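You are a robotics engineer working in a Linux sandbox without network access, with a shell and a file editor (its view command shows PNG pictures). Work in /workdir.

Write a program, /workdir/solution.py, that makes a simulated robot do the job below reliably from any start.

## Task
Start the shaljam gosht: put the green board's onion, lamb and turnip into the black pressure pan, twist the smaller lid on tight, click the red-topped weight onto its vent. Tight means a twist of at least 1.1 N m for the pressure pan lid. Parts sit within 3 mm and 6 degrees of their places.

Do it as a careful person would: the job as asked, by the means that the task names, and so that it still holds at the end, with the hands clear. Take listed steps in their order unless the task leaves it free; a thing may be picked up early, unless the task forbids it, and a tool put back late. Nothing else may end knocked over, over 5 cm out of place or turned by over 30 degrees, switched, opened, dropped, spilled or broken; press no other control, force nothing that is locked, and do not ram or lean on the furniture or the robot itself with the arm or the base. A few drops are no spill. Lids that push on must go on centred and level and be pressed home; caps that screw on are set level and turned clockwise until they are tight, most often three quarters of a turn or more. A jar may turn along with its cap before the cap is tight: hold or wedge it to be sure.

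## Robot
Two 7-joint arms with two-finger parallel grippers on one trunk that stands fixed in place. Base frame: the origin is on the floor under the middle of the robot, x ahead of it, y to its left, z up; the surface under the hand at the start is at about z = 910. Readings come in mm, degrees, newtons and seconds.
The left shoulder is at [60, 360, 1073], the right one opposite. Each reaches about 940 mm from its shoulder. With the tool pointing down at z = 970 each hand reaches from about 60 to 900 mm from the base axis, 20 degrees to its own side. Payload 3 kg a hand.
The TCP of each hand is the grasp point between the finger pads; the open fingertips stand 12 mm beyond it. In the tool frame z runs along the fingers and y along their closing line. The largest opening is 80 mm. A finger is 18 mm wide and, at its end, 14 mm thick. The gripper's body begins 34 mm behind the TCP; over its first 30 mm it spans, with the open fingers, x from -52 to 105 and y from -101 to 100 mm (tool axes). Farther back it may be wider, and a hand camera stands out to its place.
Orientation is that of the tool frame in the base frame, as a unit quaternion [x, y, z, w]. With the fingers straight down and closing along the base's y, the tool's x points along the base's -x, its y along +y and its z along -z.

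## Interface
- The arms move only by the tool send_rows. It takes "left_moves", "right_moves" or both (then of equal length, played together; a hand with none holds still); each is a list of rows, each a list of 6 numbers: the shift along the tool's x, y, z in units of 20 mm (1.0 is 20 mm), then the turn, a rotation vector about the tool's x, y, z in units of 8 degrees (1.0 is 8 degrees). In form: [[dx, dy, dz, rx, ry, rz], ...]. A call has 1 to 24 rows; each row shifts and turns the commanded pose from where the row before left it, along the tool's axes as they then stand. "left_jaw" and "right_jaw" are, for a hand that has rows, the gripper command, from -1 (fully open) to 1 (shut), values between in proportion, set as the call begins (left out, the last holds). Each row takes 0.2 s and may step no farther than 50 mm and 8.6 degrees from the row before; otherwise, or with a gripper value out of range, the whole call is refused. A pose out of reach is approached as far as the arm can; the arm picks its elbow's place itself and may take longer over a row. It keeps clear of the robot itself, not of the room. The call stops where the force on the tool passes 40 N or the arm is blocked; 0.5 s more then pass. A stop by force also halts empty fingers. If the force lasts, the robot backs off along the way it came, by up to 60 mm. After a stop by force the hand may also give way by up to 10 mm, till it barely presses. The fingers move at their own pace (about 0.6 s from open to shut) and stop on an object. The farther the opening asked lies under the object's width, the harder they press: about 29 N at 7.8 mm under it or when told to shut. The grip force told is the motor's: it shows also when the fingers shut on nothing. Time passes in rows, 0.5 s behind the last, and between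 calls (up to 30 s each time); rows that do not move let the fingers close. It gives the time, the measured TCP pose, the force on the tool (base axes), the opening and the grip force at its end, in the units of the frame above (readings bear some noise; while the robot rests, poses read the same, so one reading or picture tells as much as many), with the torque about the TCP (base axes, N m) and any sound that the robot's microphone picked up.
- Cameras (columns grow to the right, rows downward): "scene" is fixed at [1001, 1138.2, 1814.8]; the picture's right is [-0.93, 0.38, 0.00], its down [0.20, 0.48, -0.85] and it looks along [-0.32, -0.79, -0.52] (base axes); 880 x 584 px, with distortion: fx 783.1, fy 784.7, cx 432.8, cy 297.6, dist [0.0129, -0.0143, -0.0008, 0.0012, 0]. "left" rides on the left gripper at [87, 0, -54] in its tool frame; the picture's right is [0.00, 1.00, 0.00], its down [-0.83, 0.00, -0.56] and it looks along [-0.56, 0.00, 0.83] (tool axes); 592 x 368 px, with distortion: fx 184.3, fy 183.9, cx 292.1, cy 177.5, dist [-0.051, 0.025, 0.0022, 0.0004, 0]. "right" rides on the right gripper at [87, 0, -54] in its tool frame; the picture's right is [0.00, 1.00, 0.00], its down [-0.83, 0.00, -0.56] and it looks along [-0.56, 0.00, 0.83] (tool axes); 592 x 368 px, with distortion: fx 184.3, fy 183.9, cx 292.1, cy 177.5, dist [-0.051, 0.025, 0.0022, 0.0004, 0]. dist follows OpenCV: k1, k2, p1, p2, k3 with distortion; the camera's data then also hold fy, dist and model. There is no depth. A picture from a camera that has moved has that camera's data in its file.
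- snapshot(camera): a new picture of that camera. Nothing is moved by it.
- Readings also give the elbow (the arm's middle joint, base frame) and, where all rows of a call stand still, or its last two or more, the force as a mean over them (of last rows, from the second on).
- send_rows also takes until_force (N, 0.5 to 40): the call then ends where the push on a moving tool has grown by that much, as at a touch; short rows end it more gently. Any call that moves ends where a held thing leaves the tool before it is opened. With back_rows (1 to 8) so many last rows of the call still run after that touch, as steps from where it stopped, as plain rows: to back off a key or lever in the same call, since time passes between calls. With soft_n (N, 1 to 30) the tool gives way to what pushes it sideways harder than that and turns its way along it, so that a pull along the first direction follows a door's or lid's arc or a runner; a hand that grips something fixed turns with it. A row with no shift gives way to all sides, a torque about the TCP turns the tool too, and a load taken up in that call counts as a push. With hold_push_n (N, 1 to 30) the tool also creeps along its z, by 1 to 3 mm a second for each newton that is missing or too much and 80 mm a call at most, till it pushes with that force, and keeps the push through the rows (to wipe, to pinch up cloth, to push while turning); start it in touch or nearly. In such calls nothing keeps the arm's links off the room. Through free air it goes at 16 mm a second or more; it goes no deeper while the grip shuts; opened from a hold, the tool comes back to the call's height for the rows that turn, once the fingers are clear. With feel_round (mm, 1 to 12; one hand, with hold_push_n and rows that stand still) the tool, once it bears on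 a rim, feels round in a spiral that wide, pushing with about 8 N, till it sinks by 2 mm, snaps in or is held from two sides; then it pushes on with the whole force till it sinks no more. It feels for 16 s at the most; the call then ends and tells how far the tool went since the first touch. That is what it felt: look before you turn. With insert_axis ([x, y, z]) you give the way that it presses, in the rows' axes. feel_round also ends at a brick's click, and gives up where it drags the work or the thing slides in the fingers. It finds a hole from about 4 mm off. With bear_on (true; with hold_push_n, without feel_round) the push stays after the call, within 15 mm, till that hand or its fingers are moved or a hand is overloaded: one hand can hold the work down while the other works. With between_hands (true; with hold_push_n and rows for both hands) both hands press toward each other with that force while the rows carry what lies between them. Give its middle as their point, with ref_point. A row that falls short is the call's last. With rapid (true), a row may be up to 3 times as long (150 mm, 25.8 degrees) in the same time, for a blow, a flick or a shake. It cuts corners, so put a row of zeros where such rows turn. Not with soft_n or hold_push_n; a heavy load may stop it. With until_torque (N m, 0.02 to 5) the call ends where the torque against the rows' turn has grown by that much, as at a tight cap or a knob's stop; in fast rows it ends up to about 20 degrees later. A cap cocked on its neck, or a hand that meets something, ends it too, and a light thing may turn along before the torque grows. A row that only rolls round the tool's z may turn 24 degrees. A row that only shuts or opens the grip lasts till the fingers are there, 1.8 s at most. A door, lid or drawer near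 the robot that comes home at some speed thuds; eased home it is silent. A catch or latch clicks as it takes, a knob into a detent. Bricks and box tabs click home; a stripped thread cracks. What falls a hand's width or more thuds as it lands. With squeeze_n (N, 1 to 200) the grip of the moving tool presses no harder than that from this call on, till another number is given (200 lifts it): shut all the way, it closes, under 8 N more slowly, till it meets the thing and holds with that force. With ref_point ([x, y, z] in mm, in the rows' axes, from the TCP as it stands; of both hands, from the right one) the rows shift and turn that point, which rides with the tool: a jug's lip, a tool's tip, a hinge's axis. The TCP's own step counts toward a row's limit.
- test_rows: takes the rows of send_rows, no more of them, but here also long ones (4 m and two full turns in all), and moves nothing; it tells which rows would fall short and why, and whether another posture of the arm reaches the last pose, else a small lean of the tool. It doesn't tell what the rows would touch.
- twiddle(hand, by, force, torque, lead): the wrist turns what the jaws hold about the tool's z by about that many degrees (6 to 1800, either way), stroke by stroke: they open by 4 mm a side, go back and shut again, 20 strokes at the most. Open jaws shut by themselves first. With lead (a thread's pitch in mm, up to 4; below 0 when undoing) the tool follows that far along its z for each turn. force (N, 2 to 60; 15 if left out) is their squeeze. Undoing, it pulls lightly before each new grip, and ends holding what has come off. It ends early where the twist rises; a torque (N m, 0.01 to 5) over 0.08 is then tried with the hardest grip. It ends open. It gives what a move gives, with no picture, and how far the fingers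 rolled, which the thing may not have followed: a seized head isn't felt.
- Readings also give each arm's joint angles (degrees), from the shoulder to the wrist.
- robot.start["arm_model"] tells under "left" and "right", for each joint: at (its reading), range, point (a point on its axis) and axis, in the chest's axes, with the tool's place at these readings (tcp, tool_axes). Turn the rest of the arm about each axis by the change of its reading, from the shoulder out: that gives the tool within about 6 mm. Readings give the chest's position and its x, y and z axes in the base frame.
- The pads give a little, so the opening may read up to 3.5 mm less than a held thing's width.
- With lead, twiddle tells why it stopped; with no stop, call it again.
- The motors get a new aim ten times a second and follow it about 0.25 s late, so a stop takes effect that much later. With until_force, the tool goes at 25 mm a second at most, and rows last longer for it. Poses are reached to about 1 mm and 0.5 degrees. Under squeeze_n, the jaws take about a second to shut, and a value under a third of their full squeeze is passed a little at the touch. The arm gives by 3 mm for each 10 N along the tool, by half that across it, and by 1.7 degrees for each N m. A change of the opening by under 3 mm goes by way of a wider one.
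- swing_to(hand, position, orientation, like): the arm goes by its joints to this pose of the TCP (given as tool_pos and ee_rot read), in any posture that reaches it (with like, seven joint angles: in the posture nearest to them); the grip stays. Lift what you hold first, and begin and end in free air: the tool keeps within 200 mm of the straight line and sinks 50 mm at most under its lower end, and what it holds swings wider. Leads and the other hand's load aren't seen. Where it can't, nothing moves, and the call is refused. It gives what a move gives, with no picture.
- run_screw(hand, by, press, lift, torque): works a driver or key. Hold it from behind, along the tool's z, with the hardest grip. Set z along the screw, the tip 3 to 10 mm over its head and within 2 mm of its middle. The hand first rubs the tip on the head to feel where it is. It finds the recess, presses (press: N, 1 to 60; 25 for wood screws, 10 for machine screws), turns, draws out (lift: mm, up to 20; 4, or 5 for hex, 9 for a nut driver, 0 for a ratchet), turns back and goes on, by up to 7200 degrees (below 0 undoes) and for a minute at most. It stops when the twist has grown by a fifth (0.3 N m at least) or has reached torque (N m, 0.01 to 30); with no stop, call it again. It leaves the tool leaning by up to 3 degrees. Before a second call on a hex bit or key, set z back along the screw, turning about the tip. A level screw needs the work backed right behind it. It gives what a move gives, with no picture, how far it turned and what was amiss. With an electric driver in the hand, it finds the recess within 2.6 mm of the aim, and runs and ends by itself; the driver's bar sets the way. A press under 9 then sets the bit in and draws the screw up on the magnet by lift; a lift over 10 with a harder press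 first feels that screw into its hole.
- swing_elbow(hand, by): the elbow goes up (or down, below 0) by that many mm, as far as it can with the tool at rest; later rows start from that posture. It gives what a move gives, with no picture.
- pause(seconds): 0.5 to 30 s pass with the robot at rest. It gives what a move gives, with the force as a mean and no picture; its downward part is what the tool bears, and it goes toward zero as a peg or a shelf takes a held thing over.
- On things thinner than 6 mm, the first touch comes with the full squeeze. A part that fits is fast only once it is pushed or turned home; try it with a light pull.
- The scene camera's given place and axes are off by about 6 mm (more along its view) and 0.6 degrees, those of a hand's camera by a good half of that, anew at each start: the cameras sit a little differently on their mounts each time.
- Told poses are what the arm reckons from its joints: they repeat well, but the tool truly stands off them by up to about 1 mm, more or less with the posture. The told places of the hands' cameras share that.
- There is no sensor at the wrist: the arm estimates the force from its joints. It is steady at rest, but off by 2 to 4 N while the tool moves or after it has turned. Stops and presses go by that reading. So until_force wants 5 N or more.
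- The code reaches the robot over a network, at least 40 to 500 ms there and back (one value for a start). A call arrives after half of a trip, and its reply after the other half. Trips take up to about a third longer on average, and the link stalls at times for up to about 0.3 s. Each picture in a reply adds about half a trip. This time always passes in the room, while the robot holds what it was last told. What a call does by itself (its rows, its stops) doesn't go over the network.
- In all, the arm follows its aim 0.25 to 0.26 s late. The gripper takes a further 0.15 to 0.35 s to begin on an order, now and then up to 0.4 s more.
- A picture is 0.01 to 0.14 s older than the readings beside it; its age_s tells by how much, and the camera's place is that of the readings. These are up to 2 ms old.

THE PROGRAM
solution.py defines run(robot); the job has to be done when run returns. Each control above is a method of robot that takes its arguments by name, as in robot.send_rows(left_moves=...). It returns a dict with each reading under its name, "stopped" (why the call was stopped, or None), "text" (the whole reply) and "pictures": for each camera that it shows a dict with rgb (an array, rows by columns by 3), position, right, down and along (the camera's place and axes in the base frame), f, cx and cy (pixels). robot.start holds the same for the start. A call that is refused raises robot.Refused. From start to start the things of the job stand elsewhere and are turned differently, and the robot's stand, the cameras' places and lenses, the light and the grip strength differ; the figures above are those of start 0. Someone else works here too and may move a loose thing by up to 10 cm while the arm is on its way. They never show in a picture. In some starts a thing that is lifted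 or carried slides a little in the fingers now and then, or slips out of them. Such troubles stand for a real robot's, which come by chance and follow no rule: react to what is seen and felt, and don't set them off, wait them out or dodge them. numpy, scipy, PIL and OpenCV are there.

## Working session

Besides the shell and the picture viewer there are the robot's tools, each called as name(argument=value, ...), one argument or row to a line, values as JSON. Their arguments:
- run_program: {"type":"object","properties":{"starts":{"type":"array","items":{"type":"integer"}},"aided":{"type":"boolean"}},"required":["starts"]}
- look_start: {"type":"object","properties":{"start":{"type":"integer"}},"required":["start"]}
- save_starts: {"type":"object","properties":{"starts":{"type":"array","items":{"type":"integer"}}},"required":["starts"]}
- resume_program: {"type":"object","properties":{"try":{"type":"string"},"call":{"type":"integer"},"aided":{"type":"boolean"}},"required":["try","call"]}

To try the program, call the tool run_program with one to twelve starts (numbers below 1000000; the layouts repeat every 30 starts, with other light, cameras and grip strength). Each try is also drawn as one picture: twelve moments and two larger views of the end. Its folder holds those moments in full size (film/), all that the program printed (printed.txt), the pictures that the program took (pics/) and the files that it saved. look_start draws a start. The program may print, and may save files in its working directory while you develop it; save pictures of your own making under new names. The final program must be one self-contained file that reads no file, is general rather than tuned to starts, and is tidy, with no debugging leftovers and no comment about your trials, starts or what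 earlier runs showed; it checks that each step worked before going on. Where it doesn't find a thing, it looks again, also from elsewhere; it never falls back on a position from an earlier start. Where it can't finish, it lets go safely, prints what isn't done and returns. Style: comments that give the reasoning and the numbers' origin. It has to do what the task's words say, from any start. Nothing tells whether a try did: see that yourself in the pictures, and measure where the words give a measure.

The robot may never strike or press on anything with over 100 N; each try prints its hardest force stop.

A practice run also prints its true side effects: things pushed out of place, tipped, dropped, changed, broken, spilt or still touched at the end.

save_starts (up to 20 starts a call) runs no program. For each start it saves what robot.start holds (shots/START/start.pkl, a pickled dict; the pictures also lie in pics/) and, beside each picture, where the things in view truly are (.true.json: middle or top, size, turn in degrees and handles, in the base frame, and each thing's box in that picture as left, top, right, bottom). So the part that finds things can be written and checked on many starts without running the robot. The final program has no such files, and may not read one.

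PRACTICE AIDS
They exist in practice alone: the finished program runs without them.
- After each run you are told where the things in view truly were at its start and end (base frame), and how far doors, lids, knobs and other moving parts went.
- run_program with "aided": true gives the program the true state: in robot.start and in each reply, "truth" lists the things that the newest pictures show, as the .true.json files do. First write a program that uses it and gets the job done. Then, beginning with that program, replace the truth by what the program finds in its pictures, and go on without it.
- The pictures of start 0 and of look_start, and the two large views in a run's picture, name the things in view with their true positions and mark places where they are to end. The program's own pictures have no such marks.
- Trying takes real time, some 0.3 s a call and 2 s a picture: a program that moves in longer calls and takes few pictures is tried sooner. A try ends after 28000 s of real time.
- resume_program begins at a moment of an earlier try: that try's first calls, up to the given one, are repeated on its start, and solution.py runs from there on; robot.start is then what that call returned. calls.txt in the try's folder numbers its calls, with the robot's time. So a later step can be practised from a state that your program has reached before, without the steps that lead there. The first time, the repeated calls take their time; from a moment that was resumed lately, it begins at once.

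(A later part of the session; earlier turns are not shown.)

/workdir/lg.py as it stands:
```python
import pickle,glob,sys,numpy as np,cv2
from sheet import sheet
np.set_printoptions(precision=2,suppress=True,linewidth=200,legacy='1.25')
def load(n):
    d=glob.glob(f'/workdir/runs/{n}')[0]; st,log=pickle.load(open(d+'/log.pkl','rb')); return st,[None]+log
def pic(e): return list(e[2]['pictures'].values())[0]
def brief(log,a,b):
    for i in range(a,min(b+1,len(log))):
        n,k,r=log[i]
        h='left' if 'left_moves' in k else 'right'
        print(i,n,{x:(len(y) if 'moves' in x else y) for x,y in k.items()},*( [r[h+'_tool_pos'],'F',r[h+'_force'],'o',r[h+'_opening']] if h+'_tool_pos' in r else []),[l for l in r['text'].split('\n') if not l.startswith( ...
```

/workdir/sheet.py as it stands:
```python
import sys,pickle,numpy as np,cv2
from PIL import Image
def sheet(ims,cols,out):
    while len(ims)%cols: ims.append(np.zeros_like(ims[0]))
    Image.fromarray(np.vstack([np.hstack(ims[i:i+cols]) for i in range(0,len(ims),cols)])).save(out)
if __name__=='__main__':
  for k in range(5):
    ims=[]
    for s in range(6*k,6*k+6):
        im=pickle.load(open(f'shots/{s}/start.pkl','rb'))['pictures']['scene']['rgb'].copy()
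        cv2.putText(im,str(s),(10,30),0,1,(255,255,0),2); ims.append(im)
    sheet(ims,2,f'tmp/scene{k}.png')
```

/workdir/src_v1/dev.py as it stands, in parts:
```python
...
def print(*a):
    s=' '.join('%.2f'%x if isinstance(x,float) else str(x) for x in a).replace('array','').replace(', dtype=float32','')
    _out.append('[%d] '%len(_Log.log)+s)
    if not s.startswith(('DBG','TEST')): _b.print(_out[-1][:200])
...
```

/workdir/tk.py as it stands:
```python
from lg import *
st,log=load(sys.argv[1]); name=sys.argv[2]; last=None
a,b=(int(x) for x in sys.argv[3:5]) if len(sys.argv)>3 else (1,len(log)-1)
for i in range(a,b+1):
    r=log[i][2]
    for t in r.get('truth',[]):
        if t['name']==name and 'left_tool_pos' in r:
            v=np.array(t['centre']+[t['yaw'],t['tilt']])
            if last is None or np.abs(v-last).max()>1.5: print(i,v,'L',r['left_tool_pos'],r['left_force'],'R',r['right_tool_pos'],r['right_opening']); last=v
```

run_program(
  starts=[181,182,185,187,190,191,202,204,205,206,207,209],
  aided=true,
)

```text
start 181: the program ran to its end; ended at 551 s after 305 calls; force stops 0; side effects: none; picture: runs/016_start181/film.png
truly, at the start (base frame, mm): black pressure pan middle [559.0, -96.0, 958.0], turned -86.0 degrees; onion wedge middle [447.0, 334.0, 932.0], turned -143.0 degrees; onion wedge middle [652.0, 47.0, 923.0], turned -176.0 degrees; onion wedge middle [663.0, 186.0, 928.0], turned 57.0 degrees; lamb morsel middle [482.0, 281.0, 932.0], turned 152.0 degrees; lamb morsel middle [640.0, 316.0, 932.0], turned 76.0 degrees; lamb morsel middle [464.0, 201.0, 933.0], turned -25.0 degrees; lamb morsel middle [549.0, 116.0, 932.0], turned -84.0 degrees; turnip cube middle [540.0, 314.0, 931.0], turned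 106.0 degrees; turnip cube middle [608.0, 248.0, 931.0], turned -95.0 degrees; turnip cube middle [610.0, 183.0, 930.0], turned -81.0 degrees; turnip cube middle [547.0, 189.0, 931.0], turned 92.0 degrees; pressure pan lid middle [546.0, -394.0, 937.0], turned -7.0 degrees; vent weight middle [426.0, -122.0, 926.0], turned -3.0 degrees; front left knob middle [710.0, -400.0, 930.0], turned to 0.0 degrees (shut 0.0, open 240.0); green prep board middle [547.0, 214.0, 914.0], turned -89.0 degrees
truly, at the end (base frame, mm): black pressure pan middle [556.0, -97.0, 958.0], turned -86.0 degrees; onion wedge middle [572.0, -83.0, 935.0], turned -141.0 degrees; lamb morsel middle [539.0, -93.0, 925.0], turned -80.0 degrees; lamb morsel middle [502.0, -118.0, 928.0], turned 98.0 degrees; lamb morsel middle [508.0, -82.0, 928.0], turned -13.0 degrees; turnip cube middle [531.0, -139.0, 927.0], turned -29.0 degrees; turnip cube middle [599.0, -140.0, 928.0], turned -117.0 degrees; turnip cube middle [578.0, -113.0, 928.0], turned -89.0 degrees; turnip cube middle [564.0, -139.0, 927.0], turned 5.0 degrees; pressure pan lid middle [556.0, -97.0, 1020.0], turned 95.0 degrees; vent weight middle [501.0, -101.0, 1037.0], turned -1.0 degrees; green prep board middle [547.0, 214.0, 914.0], turned -89.0 degrees; front left knob middle [710.0, -400.0, 930.0], turned to 0.0 degrees (shut 0.0, open 240.0); back left knob middle [710.0, -510.0, 930.0], turned to 0.0 degrees (shut 0.0, open 240.0); onion end middle [734.0, 305.0, 929.0], turned 29.0 degrees; scrap bowl middle [755.0, 305.0, 944.0], turned -90.0 degrees
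truly, parts that move: front left knob turns from 0 (shut) to 240 (open) degrees: 0 at the start, 0 to 0 on the way, 0 at the end; whistle weight slides from 0 (shut) to 6 (open) mm: -0 at the start, -0 to -0 on the way, -0 at the end; back left knob turns from 0 (shut) to 240 (open) degrees: 0 at the start, 0 to 0 on the way, 0 at the end; top pan unit pan drawer slides from 0 (shut) to 475 (open) mm: 0 at the start, 0 to 0 on the way, 0 at the end; oven mode dial turns from 0 (shut) to 270 (open) degrees: 0 at the start, 0 to 0 on the way, 0 at the end
[234] Looking again: the lid no longer shows where it was
[305] The pan is closed tight and the weight is on its vent.

start 182: the program ran to its end; ended at 601 s after 283 calls; force stops 0; side effects: none; picture: runs/016_start182/film.png
truly, at the start (base frame, mm): black pressure pan middle [550.0, -75.0, 958.0], turned -90.0 degrees; onion wedge middle [429.0, 332.0, 923.0], turned 74.0 degrees; onion wedge middle [520.0, 180.0, 932.0], turned -103.0 degrees; onion wedge middle [645.0, 92.0, 932.0], turned -50.0 degrees; lamb morsel middle [530.0, 326.0, 932.0], turned 157.0 degrees; lamb morsel middle [558.0, 253.0, 932.0], turned -89.0 degrees; lamb morsel middle [418.0, 266.0, 924.0], turned 87.0 degrees; lamb morsel middle [556.0, 121.0, 932.0], turned -86.0 degrees; turnip cube middle [615.0, 342.0, 931.0], turned 9.0 degrees; turnip cube middle [620.0, 252.0, 931.0], turned -97.0 degrees; turnip cube middle [619.0, 186.0, 930.0], turned -83.0 degrees; turnip cube middle [421.0, 132.0, 922.0], turned 65.0 degrees; pressure pan lid middle [552.0, -353.0, 937.0], turned -95.0 degrees; vent weight middle [441.0, -170.0, 926.0], turned -89.0 degrees; scrap bowl middle [755.0, 305.0, 944.0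], turned -90.0 degrees; onion end middle [734.0, 305.0, 929.0], turned 29.0 degrees
truly, at the end (base frame, mm): black pressure pan middle [550.0, -75.0, 958.0], turned -91.0 degrees; onion wedge middle [585.0, -129.0, 928.0], turned -100.0 degrees; lamb morsel middle [506.0, -91.0, 928.0], turned -160.0 degrees; lamb morsel middle [535.0, -63.0, 927.0], turned -52.0 degrees; lamb morsel middle [506.0, -58.0, 928.0], turned -10.0 degrees; turnip cube middle [579.0, -99.0, 941.0], turned -14.0 degrees; turnip cube middle [554.0, -67.0, 954.0], turned -100.0 degrees; turnip cube middle [568.0, -71.0, 926.0], turned -84.0 degrees; turnip cube middle [527.0, -116.0, 927.0], turned -32.0 degrees; pressure pan lid middle [550.0, -75.0, 1020.0], turned -91.0 degrees; vent weight middle [605.0, -76.0, 1037.0], turned -88.0 degrees; green prep board middle [557.0, 220.0, 914.0], turned -91.0 degrees; front left knob middle [710.0, -400.0, 930.0], turned to 0.0 degrees (shut 0.0, open 240.0); back left knob middle [710.0, -510.0, 930.0], turned to 0.0 degrees (shut 0.0, open 240.0); onion end middle [734.0, 305.0, 929.0], turned 29.0 degrees; scrap bowl middle [755.0, 305.0, 944.0], turned -90.0 degrees
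truly, parts that move: front left knob turns from 0 (shut) to 240 (open) degrees: 0 at the start, 0 to 0 on the way, 0 at the end; whistle weight slides from 0 (shut) to 6 (open) mm: -0 at the start, -0 to -0 on the way, -0 at the end; back left knob turns from 0 (shut) to 240 (open) degrees: 0 at the start, 0 to 0 on the way, 0 at the end; top pan unit pan drawer slides from 0 (shut) to 475 (open) mm: 0 at the start, 0 to 0 on the way, 0 at the end
[283] The pan is closed tight and the weight is on its vent.

start 185: the program ran to its end; ended at 509 s after 288 calls; force stops 0; side effects: none; picture: runs/016_start185/film.png
truly, at the start (base frame, mm): black pressure pan middle [560.0, -31.0, 958.0], turned -87.0 degrees; onion wedge middle [493.0, 372.0, 932.0], turned 28.0 degrees; onion wedge middle [610.0, 191.0, 932.0], turned 77.0 degrees; onion wedge middle [522.0, 220.0, 932.0], turned 72.0 degrees; lamb morsel middle [635.0, 366.0, 932.0], turned 138.0 degrees; lamb morsel middle [421.0, 354.0, 923.0], turned 42.0 degrees; lamb morsel middle [606.0, 141.0, 933.0], turned -71.0 degrees; lamb morsel middle [545.0, 171.0, 932.0], turned -85.0 degrees; turnip cube middle [661.0, 231.0, 927.0], turned -75.0 degrees; turnip cube middle [607.0, 303.0, 931.0], turned -97.0 degrees; turnip cube middle [607.0, 237.0, 930.0], turned -82.0 degrees; turnip cube middle [475.0, 121.0, 928.0], turned 10.0 degrees; pressure pan lid middle [526.0, -349.0, 937.0], turned -61.0 degrees; vent weight middle [419.0, -85.0, 926.0], turned -152.0 degrees; green prep board middle [545.0, 270.0, 914.0], turned -90.0 degrees; front left knob middle [710.0, -350.0, 930.0], turned to 0.0 degrees (shut 0.0, open 240.0)
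truly, at the end (base frame, mm): black pressure pan middle [560.0, -31.0, 958.0], turned -88.0 degrees; lamb morsel middle [540.0, -66.0, 928.0], turned 58.0 degrees; lamb morsel middle [517.0, -46.0, 929.0], turned -147.0 degrees; lamb morsel middle [515.0, -12.0, 928.0], turned -18.0 degrees; turnip cube middle [539.0, -15.0, 940.0], turned -122.0 degrees; turnip cube middle [589.0, -59.0, 927.0], turned -121.0 degrees; turnip cube middle [554.0, -35.0, 928.0], turned -124.0 degrees; turnip cube middle [566.0, -95.0, 929.0], turned 13.0 degrees; pressure pan lid middle [560.0, -31.0, 1020.0], turned -88.0 degrees; vent weight middle [615.0, -29.0, 1037.0], turned -151.0 degrees; green prep board middle [545.0, 270.0, 914.0], turned -90.0 degrees; back left knob middle [710.0, -460.0, 930.0], turned to 0.0 degrees (shut 0.0, open 240.0); front left knob middle [710.0, -350.0, 930.0], turned to 0.0 degrees (shut 0.0, open 240.0); onion end middle [734.0, 355.0, 929.0], turned 29.0 degrees; scrap bowl middle [755.0, 355.0, 944.0], turned -90.0 degrees; oven mode dial middle [393.0, -480.0, 816.0], turned to 0.0 degrees (shut 0.0, open 270.0)
truly, parts that move: front left knob turns from 0 (shut) to 240 (open) degrees: 0 at the start, 0 to 0 on the way, 0 at the end; back left knob turns from 0 (shut) to 240 (open) degrees: 0 at the start, 0 to 0 on the way, 0 at the end; whistle weight slides from 0 (shut) to 6 (open) mm: -0 at the start, -0 to -0 on the way, -0 at the end; top pan unit pan drawer slides from 0 (shut) to 475 (open) mm: 0 at the start, 0 to 0 on the way, 0 at the end; oven mode dial turns from 0 (shut) to 270 (open) degrees: 0 at the start, 0 to 0 on the way, 0 at the end
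[288] The pan is closed tight and the weight is on its vent.

start 187: the program ran to its end; ended at 669 s after 357 calls; force stops 0; side effects: gosht weight on the floor; picture: runs/016_start187/film.png
truly, at the start (base frame, mm): black pressure pan middle [453.0, -14.0, 958.0], turned -94.0 degrees; onion wedge middle [329.0, 211.0, 928.0], turned 40.0 degrees; onion wedge middle [366.0, 278.0, 932.0], turned -145.0 degrees; onion wedge middle [559.0, 205.0, 929.0], turned -32.0 degrees; lamb morsel middle [359.0, 398.0, 932.0], turned 0.0 degrees; lamb morsel middle [555.0, 148.0, 929.0], turned -9.0 degrees; lamb morsel middle [445.0, 238.0, 933.0], turned -100.0 degrees; lamb morsel middle [445.0, 171.0, 932.0], turned -85.0 degrees; turnip cube middle [556.0, 390.0, 928.0], turned -83.0 degrees; turnip cube middle [507.0, 303.0, 931.0], turned -97.0 degrees; turnip cube middle [507.0, 237.0, 930.0], turned -82.0 degrees; turnip cube middle [450.0, 357.0, 931.0], turned -71.0 degrees; pressure pan lid middle [438.0, -322.0, 937.0], turned 34.0 degrees; vent weight middle [315.0, 13.0, 926.0], turned 74.0 degrees; scrap bowl middle [655.0, 355.0, 944.0], turned -90.0 degrees; onion end middle [634.0, 355.0, 929.0], turned 29.0 degrees
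truly, at the end (base frame, mm): black pressure pan middle [451.0, -12.0, 958.0], turned -95.0 degrees; lamb morsel middle [419.0, 20.0, 929.0], turned -27.0 degrees; lamb morsel middle [443.0, -65.0, 927.0], turned -114.0 degrees; lamb morsel middle [409.0, -47.0, 926.0], turned -177.0 degrees; lamb morsel middle [398.0, -13.0, 927.0], turned -54.0 degrees; turnip cube middle [440.0, -5.0, 928.0], turned -117.0 degrees; turnip cube middle [460.0, -21.0, 928.0], turned -162.0 degrees; turnip cube middle [468.0, -14.0, 953.0], turned -80.0 degrees; turnip cube middle [481.0, -57.0, 928.0], turned -94.0 degrees; pressure pan lid middle [451.0, -12.0, 1020.0], turned 85.0 degrees; vent weight middle [-280.0, 517.0, 12.0], turned -91.0 degrees; back left knob middle [610.0, -460.0, 930.0], turned to 0.0 degrees (shut 0.0, open 240.0); front left knob middle [610.0, -350.0, 930.0], turned to 0.0 degrees (shut 0.0, open 240.0); green prep board middle [445.0, 270.0, 914.0], turned -90.0 degrees; onion end middle [634.0, 355.0, 929.0], turned 29.0 degrees; scrap bowl middle [655.0, 355.0, 944.0], turned -90.0 degrees
truly, parts that move: whistle weight slides from 0 (shut) to 6 (open) mm: -0 at the start, -0 to -0 on the way, -0 at the end; front left knob turns from 0 (shut) to 240 (open) degrees: 0 at the start, 0 to 0 on the way, 0 at the end; back left knob turns from 0 (shut) to 240 (open) degrees: 0 at the start, 0 to 0 on the way, 0 at the end; top pan unit pan drawer slides from 0 (shut) to 475 (open) mm: 0 at the start, 0 to 0 on the way, 0 at the end
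[272] Looking again: stopped in row 8 (right hand): the held thing left the tool; the commanded pose is now the measured one
[291] Looking again: the weight was not found
[307] Looking again: the weight was not found
[323] Looking again: the weight was not found
[339] Looking again: the weight was not found
[355] Looking again: the weight was not found
[357] Stopped: 6 attempts went wrong. Not done: clicking the weight on.

start 190: the program ran to its end; ended at 548 s after 274 calls; force stops 0; side effects: none; picture: runs/016_start190/film.png
truly, at the start (base frame, mm): black pressure pan middle [525.0, -55.0, 958.0], turned -94.0 degrees; onion wedge middle [441.0, 267.0, 932.0], turned 23.0 degrees; onion wedge middle [382.0, 321.0, 928.0], turned -64.0 degrees; onion wedge middle [387.0, 148.0, 927.0], turned 106.0 degrees; lamb morsel middle [443.0, 399.0, 932.0], turned -21.0 degrees; lamb morsel middle [373.0, 32.0, 923.0], turned -66.0 degrees; lamb morsel middle [499.0, 365.0, 933.0], turned -121.0 degrees; lamb morsel middle [503.0, 172.0, 932.0], turned -84.0 degrees; turnip cube middle [385.0, 374.0, 928.0], turned 43.0 degrees; turnip cube middle [562.0, 305.0, 931.0], turned -95.0 degrees; turnip cube middle [563.0, 240.0, 930.0], turned -81.0 degrees; turnip cube middle [575.0, 160.0, 931.0], turned -61.0 degrees; pressure pan lid middle [479.0, -341.0, 937.0], turned -54.0 degrees; vent weight middle [400.0, -112.0, 926.0], turned -73.0 degrees; front left knob middle [660.0, -350.0, 930.0], turned to 0.0 degrees (shut 0.0, open 240.0); green prep board middle [501.0, 271.0, 914.0], turned -89.0 degrees
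truly, at the end (base frame, mm): black pressure pan middle [521.0, -55.0, 958.0], turned -95.0 degrees; onion wedge middle [520.0, -69.0, 928.0], turned 67.0 degrees; lamb morsel middle [472.0, -38.0, 928.0], turned 2.0 degrees; lamb morsel middle [476.0, -71.0, 929.0], turned -164.0 degrees; lamb morsel middle [497.0, -96.0, 928.0], turned -115.0 degrees; turnip cube middle [529.0, -104.0, 927.0], turned 13.0 degrees; turnip cube middle [575.0, -72.0, 929.0], turned 9.0 degrees; turnip cube middle [500.0, -41.0, 929.0], turned -113.0 degrees; pressure pan lid middle [521.0, -55.0, 1020.0], turned -95.0 degrees; vent weight middle [576.0, -60.0, 1037.0], turned -74.0 degrees; green prep board middle [501.0, 271.0, 914.0], turned -89.0 degrees; back left knob middle [660.0, -460.0, 930.0], turned to 0.0 degrees (shut 0.0, open 240.0); front left knob middle [660.0, -350.0, 930.0], turned to 0.0 degrees (shut 0.0, open 240.0); onion end middle [684.0, 355.0, 929.0], turned 29.0 degrees; scrap bowl middle [705.0, 355.0, 944.0], turned -90.0 degrees; onion end middle [705.0, 378.0, 930.0], turned -11.0 degrees
truly, parts that move: front left knob turns from 0 (shut) to 240 (open) degrees: 0 at the start, 0 to 0 on the way, 0 at the end; whistle weight slides from 0 (shut) to 6 (open) mm: -0 at the start, -0 to -0 on the way, -0 at the end; back left knob turns from 0 (shut) to 240 (open) degrees: 0 at the start, 0 to 0 on the way, 0 at the end; top pan unit pan drawer slides from 0 (shut) to 475 (open) mm: 0 at the start, 0 to 0 on the way, 0 at the end
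[274] The pan is closed tight and the weight is on its vent.

start 191: the program ran to its end; ended at 578 s after 280 calls; force stops 0; side effects: none; picture: runs/016_start191/film.png
truly, at the start (base frame, mm): black pressure pan middle [633.0, -75.0, 958.0], turned -92.0 degrees; onion wedge middle [503.0, 170.0, 932.0], turned 34.0 degrees; onion wedge middle [718.0, 335.0, 923.0], turned -76.0 degrees; onion wedge middle [528.0, 106.0, 932.0], turned 179.0 degrees; lamb morsel middle [567.0, 341.0, 932.0], turned 112.0 degrees; lamb morsel middle [505.0, 351.0, 932.0], turned -118.0 degrees; lamb morsel middle [472.0, 29.0, 924.0], turned -103.0 degrees; lamb morsel middle [595.0, 121.0, 932.0], turned -85.0 degrees; turnip cube middle [511.0, 278.0, 931.0], turned -159.0 degrees; turnip cube middle [657.0, 253.0, 931.0], turned -97.0 degrees; turnip cube middle [657.0, 187.0, 930.0], turned -82.0 degrees; turnip cube middle [709.0, 129.0, 927.0], turned -70.0 degrees; pressure pan lid middle [607.0, -320.0, 937.0], turned 89.0 degrees; vent weight middle [493.0, -133.0, 926.0], turned -69.0 degrees; green prep board middle [595.0, 220.0, 914.0], turned -90.0 degrees; onion end middle [784.0, 305.0, 929.0], turned 29.0 degrees
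truly, at the end (base frame, mm): black pressure pan middle [630.0, -76.0, 958.0], turned -92.0 degrees; onion wedge middle [680.0, -79.0, 928.0], turned 5.0 degrees; onion wedge middle [614.0, -81.0, 929.0], turned -26.0 degrees; lamb morsel middle [583.0, -60.0, 928.0], turned 161.0 degrees; lamb morsel middle [635.0, -59.0, 926.0], turned -172.0 degrees; lamb morsel middle [584.0, -94.0, 928.0], turned -151.0 degrees; turnip cube middle [604.0, -121.0, 927.0], turned -123.0 degrees; turnip cube middle [637.0, -123.0, 927.0], turned -176.0 degrees; turnip cube middle [679.0, -125.0, 928.0], turned -60.0 degrees; turnip cube middle [643.0, -89.0, 927.0], turned -89.0 degrees; pressure pan lid middle [630.0, -76.0, 1020.0], turned 88.0 degrees; vent weight middle [575.0, -74.0, 1037.0], turned -68.0 degrees; green prep board middle [595.0, 220.0, 914.0], turned -90.0 degrees; front left knob middle [760.0, -400.0, 930.0], turned to 0.0 degrees (shut 0.0, open 240.0); oven mode dial middle [443.0, -530.0, 816.0], turned to 0.0 degrees (shut 0.0, open 270.0); back left knob middle [760.0, -510.0, 930.0], turned to 0.0 degrees (shut 0.0, open 240.0)
truly, parts that move: whistle weight slides from 0 (shut) to 6 (open) mm: -0 at the start, -0 to -0 on the way, -0 at the end; front left knob turns from 0 (shut) to 240 (open) degrees: 0 at the start, 0 to 0 on the way, 0 at the end; back left knob turns from 0 (shut) to 240 (open) degrees: 0 at the start, 0 to 0 on the way, 0 at the end; top pan unit pan drawer slides from 0 (shut) to 475 (open) mm: 0 at the start, 0 to 0 on the way, 0 at the end; oven mode dial turns from 0 (shut) to 270 (open) degrees: 0 at the start, 0 to 0 on the way, 0 at the end
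[280] The pan is closed tight and the weight is on its vent.

start 202: the program ran to its end; ended at 657 s after 288 calls; force stops 0; side effects: none; picture: runs/016_start202/film.png
truly, at the start (base frame, mm): black pressure pan middle [524.0, -174.0, 958.0], turned -85.0 degrees; onion wedge middle [390.0, 218.0, 927.0], turned -101.0 degrees; onion wedge middle [440.0, 97.0, 932.0], turned 41.0 degrees; onion wedge middle [520.0, 230.0, 932.0], turned -79.0 degrees; lamb morsel middle [376.0, 154.0, 923.0], turned -134.0 degrees; lamb morsel middle [458.0, 217.0, 932.0], turned -86.0 degrees; lamb morsel middle [404.0, 20.0, 933.0], turned -7.0 degrees; lamb morsel middle [496.0, 37.0, 932.0], turned -88.0 degrees; turnip cube middle [577.0, 257.0, 931.0], turned 38.0 degrees; turnip cube middle [565.0, 165.0, 931.0], turned -100.0 degrees; turnip cube middle [562.0, 99.0, 930.0], turned -85.0 degrees; turnip cube middle [558.0, 33.0, 931.0], turned -98.0 degrees; pressure pan lid middle [519.0, -526.0, 937.0], turned -141.0 degrees; vent weight middle [565.0, -353.0, 926.0], turned 65.0 degrees; green prep board middle [501.0, 135.0, 914.0], turned -93.0 degrees; scrap bowl middle [705.0, 205.0, 944.0], turned -90.0 degrees
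truly, at the end (base frame, mm): black pressure pan middle [520.0, -174.0, 958.0], turned -86.0 degrees; lamb morsel middle [471.0, -190.0, 928.0], turned -156.0 degrees; lamb morsel middle [469.0, -156.0, 929.0], turned -13.0 degrees; lamb morsel middle [492.0, -215.0, 928.0], turned -114.0 degrees; turnip cube middle [495.0, -171.0, 928.0], turned 133.0 degrees; turnip cube middle [532.0, -174.0, 927.0], turned -95.0 degrees; turnip cube middle [550.0, -204.0, 926.0], turned -44.0 degrees; turnip cube middle [525.0, -223.0, 927.0], turned -89.0 degrees; pressure pan lid middle [520.0, -174.0, 1020.0], turned -99.0 degrees; vent weight middle [574.0, -183.0, 1037.0], turned 64.0 degrees; front left knob middle [660.0, -500.0, 930.0], turned to 0.0 degrees (shut 0.0, open 240.0); back left knob middle [660.0, -610.0, 930.0], turned to 0.0 degrees (shut 0.0, open 240.0); green prep board middle [501.0, 135.0, 914.0], turned -93.0 degrees; onion end middle [684.0, 205.0, 929.0], turned 29.0 degrees; onion end middle [705.0, 228.0, 930.0], turned -11.0 degrees; scrap bowl middle [705.0, 205.0, 944.0], turned -90.0 degrees
truly, parts that move: whistle weight slides from 0 (shut) to 6 (open) mm: -0 at the start, -0 to -0 on the way, -0 at the end; front left knob turns from 0 (shut) to 240 (open) degrees: 0 at the start, 0 to 0 on the way, 0 at the end; back left knob turns from 0 (shut) to 240 (open) degrees: 0 at the start, 0 to 0 on the way, 0 at the end; top pan unit pan drawer slides from 0 (shut) to 475 (open) mm: 0 at the start, 0 to 0 on the way, 0 at the end
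[288] The pan is closed tight and the weight is on its vent.

start 204: the program ran to its end; ended at 559 s after 273 calls; force stops 0; side effects: none; picture: runs/016_start204/film.png
truly, at the start (base frame, mm): black pressure pan middle [623.0, -73.0, 958.0], turned -89.0 degrees; onion wedge middle [689.0, 109.0, 932.0], turned 172.0 degrees; onion wedge middle [496.0, 228.0, 932.0], turned -55.0 degrees; onion wedge middle [595.0, 93.0, 932.0], turned -129.0 degrees; lamb morsel middle [527.0, 314.0, 932.0], turned -52.0 degrees; lamb morsel middle [584.0, 252.0, 932.0], turned -86.0 degrees; lamb morsel middle [474.0, -14.0, 924.0], turned -87.0 degrees; lamb morsel middle [473.0, -96.0, 923.0], turned -11.0 degrees; turnip cube middle [658.0, 348.0, 931.0], turned 8.0 degrees; turnip cube middle [646.0, 254.0, 931.0], turned -94.0 degrees; turnip cube middle [650.0, 189.0, 930.0], turned -79.0 degrees; turnip cube middle [497.0, 85.0, 931.0], turned 147.0 degrees; pressure pan lid middle [616.0, -415.0, 937.0], turned 49.0 degrees; vent weight middle [508.0, -242.0, 926.0], turned -69.0 degrees; green prep board middle [586.0, 218.0, 914.0], turned -87.0 degrees; onion end middle [784.0, 305.0, 929.0], turned 29.0 degrees
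truly, at the end (base frame, mm): black pressure pan middle [623.0, -73.0, 958.0], turned -89.0 degrees; onion wedge middle [574.0, -48.0, 928.0], turned 46.0 degrees; onion wedge middle [679.0, -73.0, 928.0], turned -4.0 degrees; lamb morsel middle [575.0, -87.0, 928.0], turned 23.0 degrees; lamb morsel middle [598.0, -117.0, 928.0], turned -118.0 degrees; lamb morsel middle [617.0, -84.0, 926.0], turned -134.0 degrees; turnip cube middle [610.0, -49.0, 928.0], turned -9.0 degrees; turnip cube middle [656.0, -103.0, 935.0], turned -148.0 degrees; turnip cube middle [631.0, -121.0, 927.0], turned 96.0 degrees; pressure pan lid middle [623.0, -73.0, 1020.0], turned 90.0 degrees; vent weight middle [568.0, -73.0, 1037.0], turned -70.0 degrees; green prep board middle [586.0, 218.0, 914.0], turned -87.0 degrees; oven mode dial middle [443.0, -530.0, 816.0], turned to 0.0 degrees (shut 0.0, open 270.0); front left knob middle [760.0, -400.0, 930.0], turned to 0.0 degrees (shut 0.0, open 240.0); back left knob middle [760.0, -510.0, 930.0], turned to 0.0 degrees (shut 0.0, open 240.0); onion end middle [784.0, 305.0, 929.0], turned 29.0 degrees
truly, parts that move: front left knob turns from 0 (shut) to 240 (open) degrees: 0 at the start, 0 to 0 on the way, 0 at the end; whistle weight slides from 0 (shut) to 6 (open) mm: -0 at the start, -0 to -0 on the way, -0 at the end; back left knob turns from 0 (shut) to 240 (open) degrees: 0 at the start, 0 to 0 on the way, 0 at the end; oven mode dial turns from 0 (shut) to 270 (open) degrees: 0 at the start, 0 to 0 on the way, 0 at the end; top pan unit pan drawer slides from 0 (shut) to 475 (open) mm: 0 at the start, 0 to 0 on the way, 0 at the end
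[273] The pan is closed tight and the weight is on its vent.

start 205: the program ran to its end; ended at 605 s after 280 calls; force stops 0; side effects: none; picture: runs/016_start205/film.png
truly, at the start (base frame, mm): black pressure pan middle [550.0, -25.0, 958.0], turned -90.0 degrees; onion wedge middle [415.0, 66.0, 923.0], turned 80.0 degrees; onion wedge middle [427.0, 217.0, 923.0], turned -22.0 degrees; onion wedge middle [495.0, 152.0, 932.0], turned 126.0 degrees; lamb morsel middle [470.0, 388.0, 932.0], turned 81.0 degrees; lamb morsel middle [533.0, 367.0, 932.0], turned 174.0 degrees; lamb morsel middle [418.0, 143.0, 924.0], turned -2.0 degrees; lamb morsel middle [545.0, 171.0, 932.0], turned -85.0 degrees; turnip cube middle [480.0, 271.0, 931.0], turned -100.0 degrees; turnip cube middle [607.0, 303.0, 931.0], turned -97.0 degrees; turnip cube middle [607.0, 237.0, 930.0], turned -82.0 degrees; turnip cube middle [655.0, 126.0, 927.0], turned 44.0 degrees; pressure pan lid middle [516.0, -359.0, 937.0], turned 125.0 degrees; vent weight middle [563.0, -187.0, 926.0], turned -16.0 degrees; front left knob middle [710.0, -350.0, 930.0], turned to 0.0 degrees (shut 0.0, open 240.0); green prep board middle [545.0, 270.0, 914.0], turned -90.0 degrees
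truly, at the end (base frame, mm): black pressure pan middle [550.0, -25.0, 958.0], turned -91.0 degrees; onion wedge middle [539.0, -17.0, 929.0], turned 38.0 degrees; lamb morsel middle [505.0, -6.0, 928.0], turned -18.0 degrees; lamb morsel middle [505.0, -40.0, 928.0], turned -157.0 degrees; lamb morsel middle [526.0, -66.0, 928.0], turned -111.0 degrees; turnip cube middle [557.0, -76.0, 927.0], turned -164.0 degrees; turnip cube middle [598.0, -72.0, 928.0], turned -176.0 degrees; turnip cube middle [574.0, -32.0, 928.0], turned -113.0 degrees; turnip cube middle [555.0, 12.0, 942.0], turned 45.0 degrees; pressure pan lid middle [550.0, -25.0, 1020.0], turned 90.0 degrees; vent weight middle [495.0, -24.0, 1037.0], turned -42.0 degrees; green prep board middle [545.0, 270.0, 914.0], turned -90.0 degrees; back left knob middle [710.0, -460.0, 930.0], turned to 0.0 degrees (shut 0.0, open 240.0); front left knob middle [710.0, -350.0, 930.0], turned to 0.0 degrees (shut 0.0, open 240.0); onion end middle [734.0, 355.0, 929.0], turned 29.0 degrees; scrap bowl middle [755.0, 355.0, 944.0], turned -90.0 degrees
truly, parts that move: front left knob turns from 0 (shut) to 240 (open) degrees: 0 at the start, 0 to 0 on the way, 0 at the end; whistle weight slides from 0 (shut) to 6 (open) mm: -0 at the start, -0 to -0 on the way, -0 at the end; back left knob turns from 0 (shut) to 240 (open) degrees: 0 at the start, 0 to 0 on the way, 0 at the end; top pan unit pan drawer slides from 0 (shut) to 475 (open) mm: 0 at the start, 0 to 0 on the way, 0 at the end
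[280] The pan is closed tight and the weight is on its vent.

start 206: the program ran to its end; ended at 526 s after 283 calls; force stops 0; side effects: none; picture: runs/016_start206/film.png
truly, at the start (base frame, mm): black pressure pan middle [500.0, -125.0, 958.0], turned -90.0 degrees; onion wedge middle [390.0, 240.0, 928.0], turned 137.0 degrees; onion wedge middle [634.0, 125.0, 924.0], turned 158.0 degrees; onion wedge middle [596.0, 64.0, 932.0], turned 36.0 degrees; lamb morsel middle [442.0, 144.0, 932.0], turned -24.0 degrees; lamb morsel middle [370.0, 89.0, 923.0], turned -158.0 degrees; lamb morsel middle [540.0, 294.0, 933.0], turned -86.0 degrees; lamb morsel middle [509.0, 59.0, 932.0], turned -84.0 degrees; turnip cube middle [591.0, 272.0, 931.0], turned -88.0 degrees; turnip cube middle [569.0, 191.0, 931.0], turned -96.0 degrees; turnip cube middle [570.0, 126.0, 930.0], turned -81.0 degrees; turnip cube middle [369.0, -48.0, 922.0], turned 83.0 degrees; pressure pan lid middle [500.0, -380.0, 937.0], turned -78.0 degrees; vent weight middle [391.0, -235.0, 926.0], turned -93.0 degrees; scrap bowl middle [705.0, 255.0, 944.0], turned -90.0 degrees; green prep board middle [508.0, 158.0, 914.0], turned -89.0 degrees
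truly, at the end (base frame, mm): black pressure pan middle [497.0, -124.0, 958.0], turned -91.0 degrees; onion wedge middle [470.0, -170.0, 928.0], turned 62.0 degrees; onion wedge middle [486.0, -109.0, 929.0], turned 144.0 degrees; onion wedge middle [545.0, -126.0, 928.0], turned 0.0 degrees; lamb morsel middle [446.0, -106.0, 929.0], turned -42.0 degrees; turnip cube middle [510.0, -127.0, 927.0], turned -99.0 degrees; turnip cube middle [543.0, -173.0, 929.0], turned -35.0 degrees; turnip cube middle [510.0, -163.0, 928.0], turned -87.0 degrees; turnip cube middle [448.0, -141.0, 927.0], turned 110.0 degrees; pressure pan lid middle [497.0, -124.0, 1020.0], turned -91.0 degrees; vent weight middle [552.0, -125.0, 1037.0], turned -92.0 degrees; front left knob middle [660.0, -450.0, 930.0], turned to 0.0 degrees (shut 0.0, open 240.0); back left knob middle [660.0, -560.0, 930.0], turned to 0.0 degrees (shut 0.0, open 240.0); green prep board middle [508.0, 158.0, 914.0], turned -89.0 degrees; onion end middle [684.0, 255.0, 929.0], turned 29.0 degrees; scrap bowl middle [705.0, 255.0, 944.0], turned -90.0 degrees
truly, parts that move: front left knob turns from 0 (shut) to 240 (open) degrees: 0 at the start, 0 to 0 on the way, 0 at the end; whistle weight slides from 0 (shut) to 6 (open) mm: -0 at the start, -0 to -0 on the way, -0 at the end; back left knob turns from 0 (shut) to 240 (open) degrees: 0 at the start, 0 to 0 on the way, 0 at the end; top pan unit pan drawer slides from 0 (shut) to 475 (open) mm: 0 at the start, 0 to 0 on the way, 0 at the end; oven mode dial turns from 0 (shut) to 270 (open) degrees: 0 at the start, 0 to 0 on the way, 0 at the end
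[283] The pan is closed tight and the weight is on its vent.

start 207: the program ran to its end; ended at 499 s after 280 calls; force stops 0; side effects: none; picture: runs/016_start207/film.png
truly, at the start (base frame, mm): black pressure pan middle [463.0, -63.0, 958.0], turned -93.0 degrees; onion wedge middle [410.0, 282.0, 932.0], turned -50.0 degrees; onion wedge middle [507.0, 306.0, 932.0], turned 2.0 degrees; onion wedge middle [395.0, 121.0, 932.0], turned -122.0 degrees; lamb morsel middle [504.0, 118.0, 932.0], turned 149.0 degrees; lamb morsel middle [326.0, 36.0, 923.0], turned 0.0 degrees; lamb morsel middle [563.0, 175.0, 928.0], turned -158.0 degrees; lamb morsel middle [445.0, 121.0, 932.0], turned -85.0 degrees; turnip cube middle [435.0, 172.0, 931.0], turned 56.0 degrees; turnip cube middle [507.0, 253.0, 931.0], turned -97.0 degrees; turnip cube middle [507.0, 187.0, 930.0], turned -82.0 degrees; turnip cube middle [353.0, 198.0, 931.0], turned 5.0 degrees; pressure pan lid middle [440.0, -382.0, 937.0], turned 36.0 degrees; vent weight middle [330.0, -40.0, 926.0], turned -1.0 degrees; green prep board middle [445.0, 220.0, 914.0], turned -90.0 degrees; scrap bowl middle [655.0, 305.0, 944.0], turned -90.0 degrees
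truly, at the end (base frame, mm): black pressure pan middle [461.0, -63.0, 958.0], turned -95.0 degrees; onion wedge middle [507.0, -66.0, 928.0], turned -89.0 degrees; lamb morsel middle [412.0, -81.0, 928.0], turned 128.0 degrees; lamb morsel middle [436.0, -54.0, 926.0], turned 68.0 degrees; lamb morsel middle [429.0, -109.0, 929.0], turned -133.0 degrees; lamb morsel middle [409.0, -41.0, 928.0], turned -9.0 degrees; turnip cube middle [502.0, -107.0, 928.0], turned 60.0 degrees; turnip cube middle [468.0, -56.0, 937.0], turned -84.0 degrees; turnip cube middle [476.0, -86.0, 928.0], turned -96.0 degrees; turnip cube middle [467.0, -111.0, 927.0], turned -89.0 degrees; pressure pan lid middle [461.0, -63.0, 1020.0], turned 86.0 degrees; vent weight middle [406.0, -59.0, 1037.0], turned -2.0 degrees; front left knob middle [610.0, -400.0, 930.0], turned to 0.0 degrees (shut 0.0, open 240.0); back left knob middle [610.0, -510.0, 930.0], turned to 0.0 degrees (shut 0.0, open 240.0); onion end middle [634.0, 305.0, 929.0], turned 29.0 degrees; scrap bowl middle [655.0, 305.0, 944.0], turned -90.0 degrees
truly, parts that move: whistle weight slides from 0 (shut) to 6 (open) mm: -0 at the start, -0 to -0 on the way, -0 at the end; front left knob turns from 0 (shut) to 240 (open) degrees: 0 at the start, 0 to 0 on the way, 0 at the end; back left knob turns from 0 (shut) to 240 (open) degrees: 0 at the start, 0 to 0 on the way, 0 at the end; top pan unit pan drawer slides from 0 (shut) to 475 (open) mm: 0 at the start, 0 to 0 on the way, 0 at the end
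[280] The pan is closed tight and the weight is on its vent.

start 209: the program ran to its end; ended at 572 s after 272 calls; force stops 0; side effects: none; picture: runs/016_start209/film.png
truly, at the start (base frame, mm): black pressure pan middle [556.0, -67.0, 958.0], turned -91.0 degrees; onion wedge middle [662.0, 125.0, 923.0], turned 173.0 degrees; onion wedge middle [498.0, 87.0, 932.0], turned -88.0 degrees; onion wedge middle [422.0, 280.0, 923.0], turned -164.0 degrees; lamb morsel middle [540.0, 173.0, 932.0], turned -170.0 degrees; lamb morsel middle [454.0, 358.0, 932.0], turned -65.0 degrees; lamb morsel middle [536.0, 236.0, 933.0], turned 60.0 degrees; lamb morsel middle [545.0, 121.0, 932.0], turned -85.0 degrees; turnip cube middle [602.0, 357.0, 931.0], turned -161.0 degrees; turnip cube middle [607.0, 253.0, 931.0], turned -97.0 degrees; turnip cube middle [424.0, 40.0, 921.0], turned -98.0 degrees; turnip cube middle [419.0, 182.0, 922.0], turned 25.0 degrees; pressure pan lid middle [509.0, -412.0, 937.0], turned -104.0 degrees; vent weight middle [484.0, -241.0, 926.0], turned 9.0 degrees; green prep board middle [545.0, 220.0, 914.0], turned -90.0 degrees; onion end middle [734.0, 305.0, 929.0], turned 29.0 degrees
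truly, at the end (base frame, mm): black pressure pan middle [554.0, -67.0, 958.0], turned -91.0 degrees; onion wedge middle [608.0, -68.0, 928.0], turned -179.0 degrees; lamb morsel middle [509.0, -80.0, 928.0], turned 167.0 degrees; lamb morsel middle [556.0, -55.0, 927.0], turned 156.0 degrees; lamb morsel middle [509.0, -48.0, 929.0], turned -17.0 degrees; lamb morsel middle [529.0, -108.0, 928.0], turned -115.0 degrees; turnip cube middle [565.0, -90.0, 928.0], turned -151.0 degrees; turnip cube middle [595.0, -100.0, 926.0], turned -124.0 degrees; turnip cube middle [562.0, -117.0, 927.0], turned -79.0 degrees; pressure pan lid middle [554.0, -67.0, 1020.0], turned -91.0 degrees; vent weight middle [609.0, -68.0, 1037.0], turned 8.0 degrees; green prep board middle [546.0, 218.0, 914.0], turned -90.0 degrees; front left knob middle [710.0, -400.0, 930.0], turned to 0.0 degrees (shut 0.0, open 240.0); back left knob middle [710.0, -510.0, 930.0], turned to 0.0 degrees (shut 0.0, open 240.0); onion end middle [734.0, 305.0, 929.0], turned 29.0 degrees; scrap bowl middle [755.0, 305.0, 944.0], turned -90.0 degrees
truly, parts that move: whistle weight slides from 0 (shut) to 6 (open) mm: -0 at the start, -0 to -0 on the way, -0 at the end; front left knob turns from 0 (shut) to 240 (open) degrees: 0 at the start, 0 to 0 on the way, 0 at the end; back left knob turns from 0 (shut) to 240 (open) degrees: 0 at the start, 0 to 0 on the way, 0 at the end; top pan unit pan drawer slides from 0 (shut) to 475 (open) mm: 0 at the start, 0 to 0 on the way, 0 at the end; oven mode dial turns from 0 (shut) to 270 (open) degrees: 0 at the start, 0 to 0 on the way, 0 at the end
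[272] The pan is closed tight and the weight is on its vent.
```

```bash
cd /workdir; tail -n 42 runs/016_start187/dbg.txt | head -16 | cut -c1-200; python - <<'E'
from lg import *
st,log=load('016_start187'); brief(log,266,275)
for r in log[272][1]['right_moves']: print(np.round(np.array(r)*[20,20,20,8,8,8],1))
E
python tk.py 016_start187 'vent weight' 262 290; grep "seat\|twist\|felt" runs/016_start202/dbg.txt | cut -c1-100
```

```text
[246] DBG twist 98 0.96 27.40 [-5.5 -1.1  1.3]
[247] DBG twist 102 0.96 28.30 [-5.4 -0.5 -0.5]
[248] DBG twist 106 0.91 28.60 [-5.2 -0.6  0.5]
[249] DBG twist 110 0.87 29.10 [-5.  -1.2 -0.5]
[250] DBG twist 113 1.15 30.50 [-5.3 -1.7 -0.4]
[251] DBG twist 117 1.19 32.50 [-4.1  1.3 -1.5]
[252] DBG twist 121 1.45 34.40 [-7.7 -1.8  0.8]
[253] DBG twist 124 1.86 36.70 [-8.5 -1.   0.8]
[262] DBG ring 1006.00 [449.92 -10.35] 0.80 0.99
[262] DBG brass 0.32 0.02
[262] DBG vent 174.69
[262] DBG cap on vent 29 [-24.1   10.69]
[264] DBG cap [314.61  13.98] 437.76
[271] DBG took the weight Pose(position=([314.61,  13.98, 935.62]), yaw=-8.240505694794713, pitch=-24, roll=0.0) [ 0.29 -0.48 -0.32] 43.00 24.10
[272] DBG event thud stopped in row 8 (right hand): the held thing left the tool; the commanded pose is now the measured one
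[272] Looking again: stopped in row 8 (right hand): the held thing left the tool; the commanded pose is now the measured one
266 send_rows {'right_jaw': -0.07499999999999996, 'right_moves': 19} [314.7, 12.9, 983.9] F [0.8, 4.0, -3.6] o 43.1 []
267 send_rows {'right_moves': 2} [315.6, 14.9, 984.2] F [0.6, 3.1, -4.2] o 43.1 []
268 send_rows {'right_moves': 2} [314.1, 13.9, 983.8] F [0.9, 4.2, -3.5] o 43.1 []
269 snapshot {'camera': 'right'} []
270 send_rows {'until_force': 12, 'right_moves': 11} [314.8, 13.8, 935.5] F [0.3, -0.4, 0.3] o 43.1 []
271 send_rows {'squeeze_n': 200.0, 'right_jaw': 1.0, 'right_moves': 1} [314.9, 13.5, 935.3] F [0.7, -0.2, -0.7] o 24.1 []
272 send_rows {'right_moves': 12} [313.9, 12.8, 1065.1] F [-0.1, 0.4, -1.1] o 0.0 ['heard: thud', 'stopped in row 8 (right hand): the held thing left the tool; the commanded pose is now the measured one']
273 send_rows {'squeeze_n': 200.0, 'right_jaw': 0.7, 'right_moves': 1} [313.9, 13.0, 1063.6] F [1.0, 1.3, 0.3] o 12.0 []
274 send_rows {'right_moves': 15} [459.8, -413.6, 1209.3] F [-2.2, 0.1, -0.3] o 12.0 []
275 send_rows {'left_moves': 2} [460.1, 414.1, 1210.0] F [0.1, 4.7, -2.1] o 80.1 []
[ -8.9  -0.1 -20.2   0.    0.    0. ]
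[ -8.9  -0.1 -20.2   0.    0.    0. ]
[ -8.9  -0.1 -20.2   0.    0.    0. ]
[ -8.9  -0.1 -20.2   0.    0.    0. ]
[ -8.9  -0.1 -20.2   0.    0.    0. ]
[ -8.9  -0.1 -20.2   0.    0.    0. ]
[ -8.9  -0.1 -20.2   0.    0.    0. ]
[0. 0. 0. 0. 0. 0.]
[-25.   -2.3  11.1   0.1   0.    0.3]
[-25.   -2.1  11.1   0.1   0.    0.3]
[-25.1  -2.   11.1   0.1   0.    0.3]
[0. 0. 0. 0. 0. 0.]
263 [315.  13. 926.  74.   0.] L [460.1, 414.0, 1210.0] [0.9, 5.2, -2.9] R [383.4, 15.9, 1090.3] 71.1
272 [-295.  526.   37.  -72.    8.] L [459.9, 413.6, 1210.0] [-0.9, 5.7, -2.0] R [313.9, 12.8, 1065.1] 0.0
273 [-280.  517.   12.  -92.   89.] L [460.1, 414.1, 1210.0] [0.5, 5.2, -0.7] R [313.9, 13.0, 1063.6] 12.0
[241] DBG seat [-0.07  0.04  2.9 ]
[243] DBG twist 60 0.11 21.90 [-3.9 -5.6  4.2]
[244] DBG twist 64 0.10 21.90 [-3.3 -3.2  4.3]
[245] DBG twist 68 -0.04 21.90 [-4.  -5.4  3. ]
[246] DBG twist 72 -0.02 21.90 [-3.5 -4.1  2.6]
[247] DBG twist 76 -0.06 21.90 [-5.  -3.8  3.6]
[248] DBG twist 80 0.13 21.90 [-4.3 -3.6  4. ]
[249] DBG twist 84 0.18 21.90 [-3.7 -4.7  3. ]
[250] DBG twist 87 0.45 21.90 [-5.2 -4.1  4.3]
[251] DBG twist 91 0.72 21.90 [-6.9 -3.8  4.2]
[252] DBG twist 95 0.80 21.90 [-5.  -5.4  3.3]
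[253] DBG twist 98 0.91 21.90 [-4.7 -7.1  3. ]
[254] DBG twist 102 1.19 22.20 [-7.7 -6.5  4.1]
[255] DBG twist 106 1.07 22.20 [-8.4 -7.7  4.3]
[256] DBG twist 110 1.32 23.00 [-6.7 -4.4  1.3]
[257] DBG twist 114 1.28 24.30 [-8.4 -4.8  1.2]
[258] DBG twist 117 1.38 25.80 [-6.1 -4.1  2.2]
[259] DBG twist 121 1.66 27.00 [-7.8 -3.9  1.5]
[260] DBG twist 124 1.90 28.60 [-11.1  -3.4   2.3]
```

```bash
cd /workdir && python tr.py '016*' 2>&1 | cut -c1-200 | head -60; grep -h "on vent \[\|cap on vent [1-9]\|DBG seat" runs/016*/dbg.txt | cut -c1-90
```

```text
016_start181
   51 SLIDE onion wedge [0.4 0.7 3.3] tilt 22 11 z 1035.0
   228 MOVED pressure pan lid [ 546. -394.  937.] (225)-> [ 501. -423.  937.] tilt 0 L [550.6, 13.9, 977.4] R [545.7, -394.7, 999.7]
016_start182
   170 SLIDE turnip cube [ 0.8 -0.9  1.4] tilt 1 1 z 1041.0
   174 SLIDE turnip cube [-0.5  1.2 -1.4] tilt 1 1 z 974.0
   251 SLIDE pressure pan lid [-1.7  0.9  0.1] tilt 0 0 z 1020.0
016_start185
016_start187
   39 SLIDE onion wedge [-0.5 -0.8  1.7] tilt 16 14 z 969.0
   128 SLIDE lamb morsel [ 1.7  0.6 -0.6] tilt 21 21 z 980.0
   247 SLIDE pressure pan lid [-1.8  1.2 -0.2] tilt 0 0 z 1021.0
   272 MOVED vent weight [315.  13. 926.] (270)-> [-295.  526.   37.] tilt 8 L [459.9, 413.6, 1210.0] R [313.9, 12.8, 1065.1]
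   273 MOVED vent weight [-295.  526.   37.] (272)-> [-280.  517.   12.] tilt 89 L [460.1, 414.1, 1210.0] R [313.9, 13.0, 1063.6]
016_start190
   48 SLIDE onion wedge [0.4 0.1 2. ] tilt 24 20 z 1037.0
   52 SLIDE onion wedge [-1.   0.8 -1.6] tilt 20 20 z 971.0
016_start191
   252 SLIDE pressure pan lid [-0.6  1.9  0.2] tilt 0 0 z 1020.0
016_start202
   261 SLIDE pressure pan lid [ 2.  -0.4  0.2] tilt 0 0 z 1020.0
016_start204
016_start205
   51 SLIDE onion wedge [2.  0.2 1.1] tilt 0 0 z 1034.0
   110 SLIDE lamb morsel [ 1.9  0.4 -0. ] tilt 0 0 z 976.0
   178 SLIDE turnip cube [ 1.   0.8 -1.7] tilt 30 30 z 1039.0
   182 SLIDE turnip cube [-0.7 -0.4  1.8] tilt 30 30 z 970.0
016_start206
   55 SLIDE lamb morsel [ 0.  -0.9  2.3] tilt 0 2 z 1040.0
   249 SLIDE pressure pan lid [-1.9  1.1  0.4] tilt 0 0 z 1020.0
016_start207
016_start209
[259] DBG seat [0.29 0.92 1.3 ]
[286] DBG cap on vent 59 [-23.39 -12.34]
[298] DBG on vent [ 0.12  0.88 -0.4 ] snap 2.33
[303] DBG cap on vent 403 [1.06 0.13]
[235] DBG seat [-0.33 -0.13  1.5 ]
[276] DBG on vent [ 0.39  0.29 -0.2 ] snap 7.46
[281] DBG cap on vent 407 [-0.63  0.12]
[240] DBG seat [-0.52  0.33  2.  ]
[281] DBG on vent [ 0.15  0.49 -0.3 ] snap 18.75
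[286] DBG cap on vent 412 [-0.56 -0.17]
[234] DBG seat [-0.01 -0.78  1.5 ]
[262] DBG cap on vent 29 [-24.1   10.69]
[228] DBG seat [-0.05  0.74  2.  ]
[267] DBG on vent [-0.03  0.74 -0.4 ] snap -1.84
[272] DBG cap on vent 400 [-0.94 -0.11]
[236] DBG seat [0.17 1.03 1.9 ]
[273] DBG on vent [-0.33  1.09 -0.4 ] snap 20.90
[278] DBG cap on vent 385 [1.14 0.01]
[241] DBG seat [-0.07  0.04  2.9 ]
[281] DBG on vent [ 0.6  -0.47 -0.4 ] snap -32.84
[286] DBG cap on vent 409 [-0.73 -0.22]
[231] DBG seat [-0.22 -0.22  1.4 ]
[266] DBG on vent [ 1.18 -1.   -0.4 ] snap -2.55
[271] DBG cap on vent 375 [1.08 0.03]
[237] DBG seat [-0.1 -0.8  1.4]
[273] DBG on vent [ 0.93 -0.72 -0.1 ] snap 45.76
[278] DBG cap on vent 389 [ 1.   -0.27]
[234] DBG seat [ 0.2  -0.05  2.1 ]
[276] DBG on vent [ 0.41 -0.31 -0.7 ] snap 13.56
[281] DBG cap on vent 413 [-1.15  0.1 ]
[230] DBG seat [0.03 0.92 2.1 ]
[257] DBG cap on vent 31 [-24.16   9.61]
[273] DBG on vent [ 0.21  0.98 -0.2 ] snap 1.02
[278] DBG cap on vent 385 [1.03 0.01]
[224] DBG seat [ 0.45 -0.54  1.1 ]
[264] DBG on vent [ 0.31  1.   15.5 ]  24.24
[270] DBG cap on vent 405 [-0.84  0.06]
```

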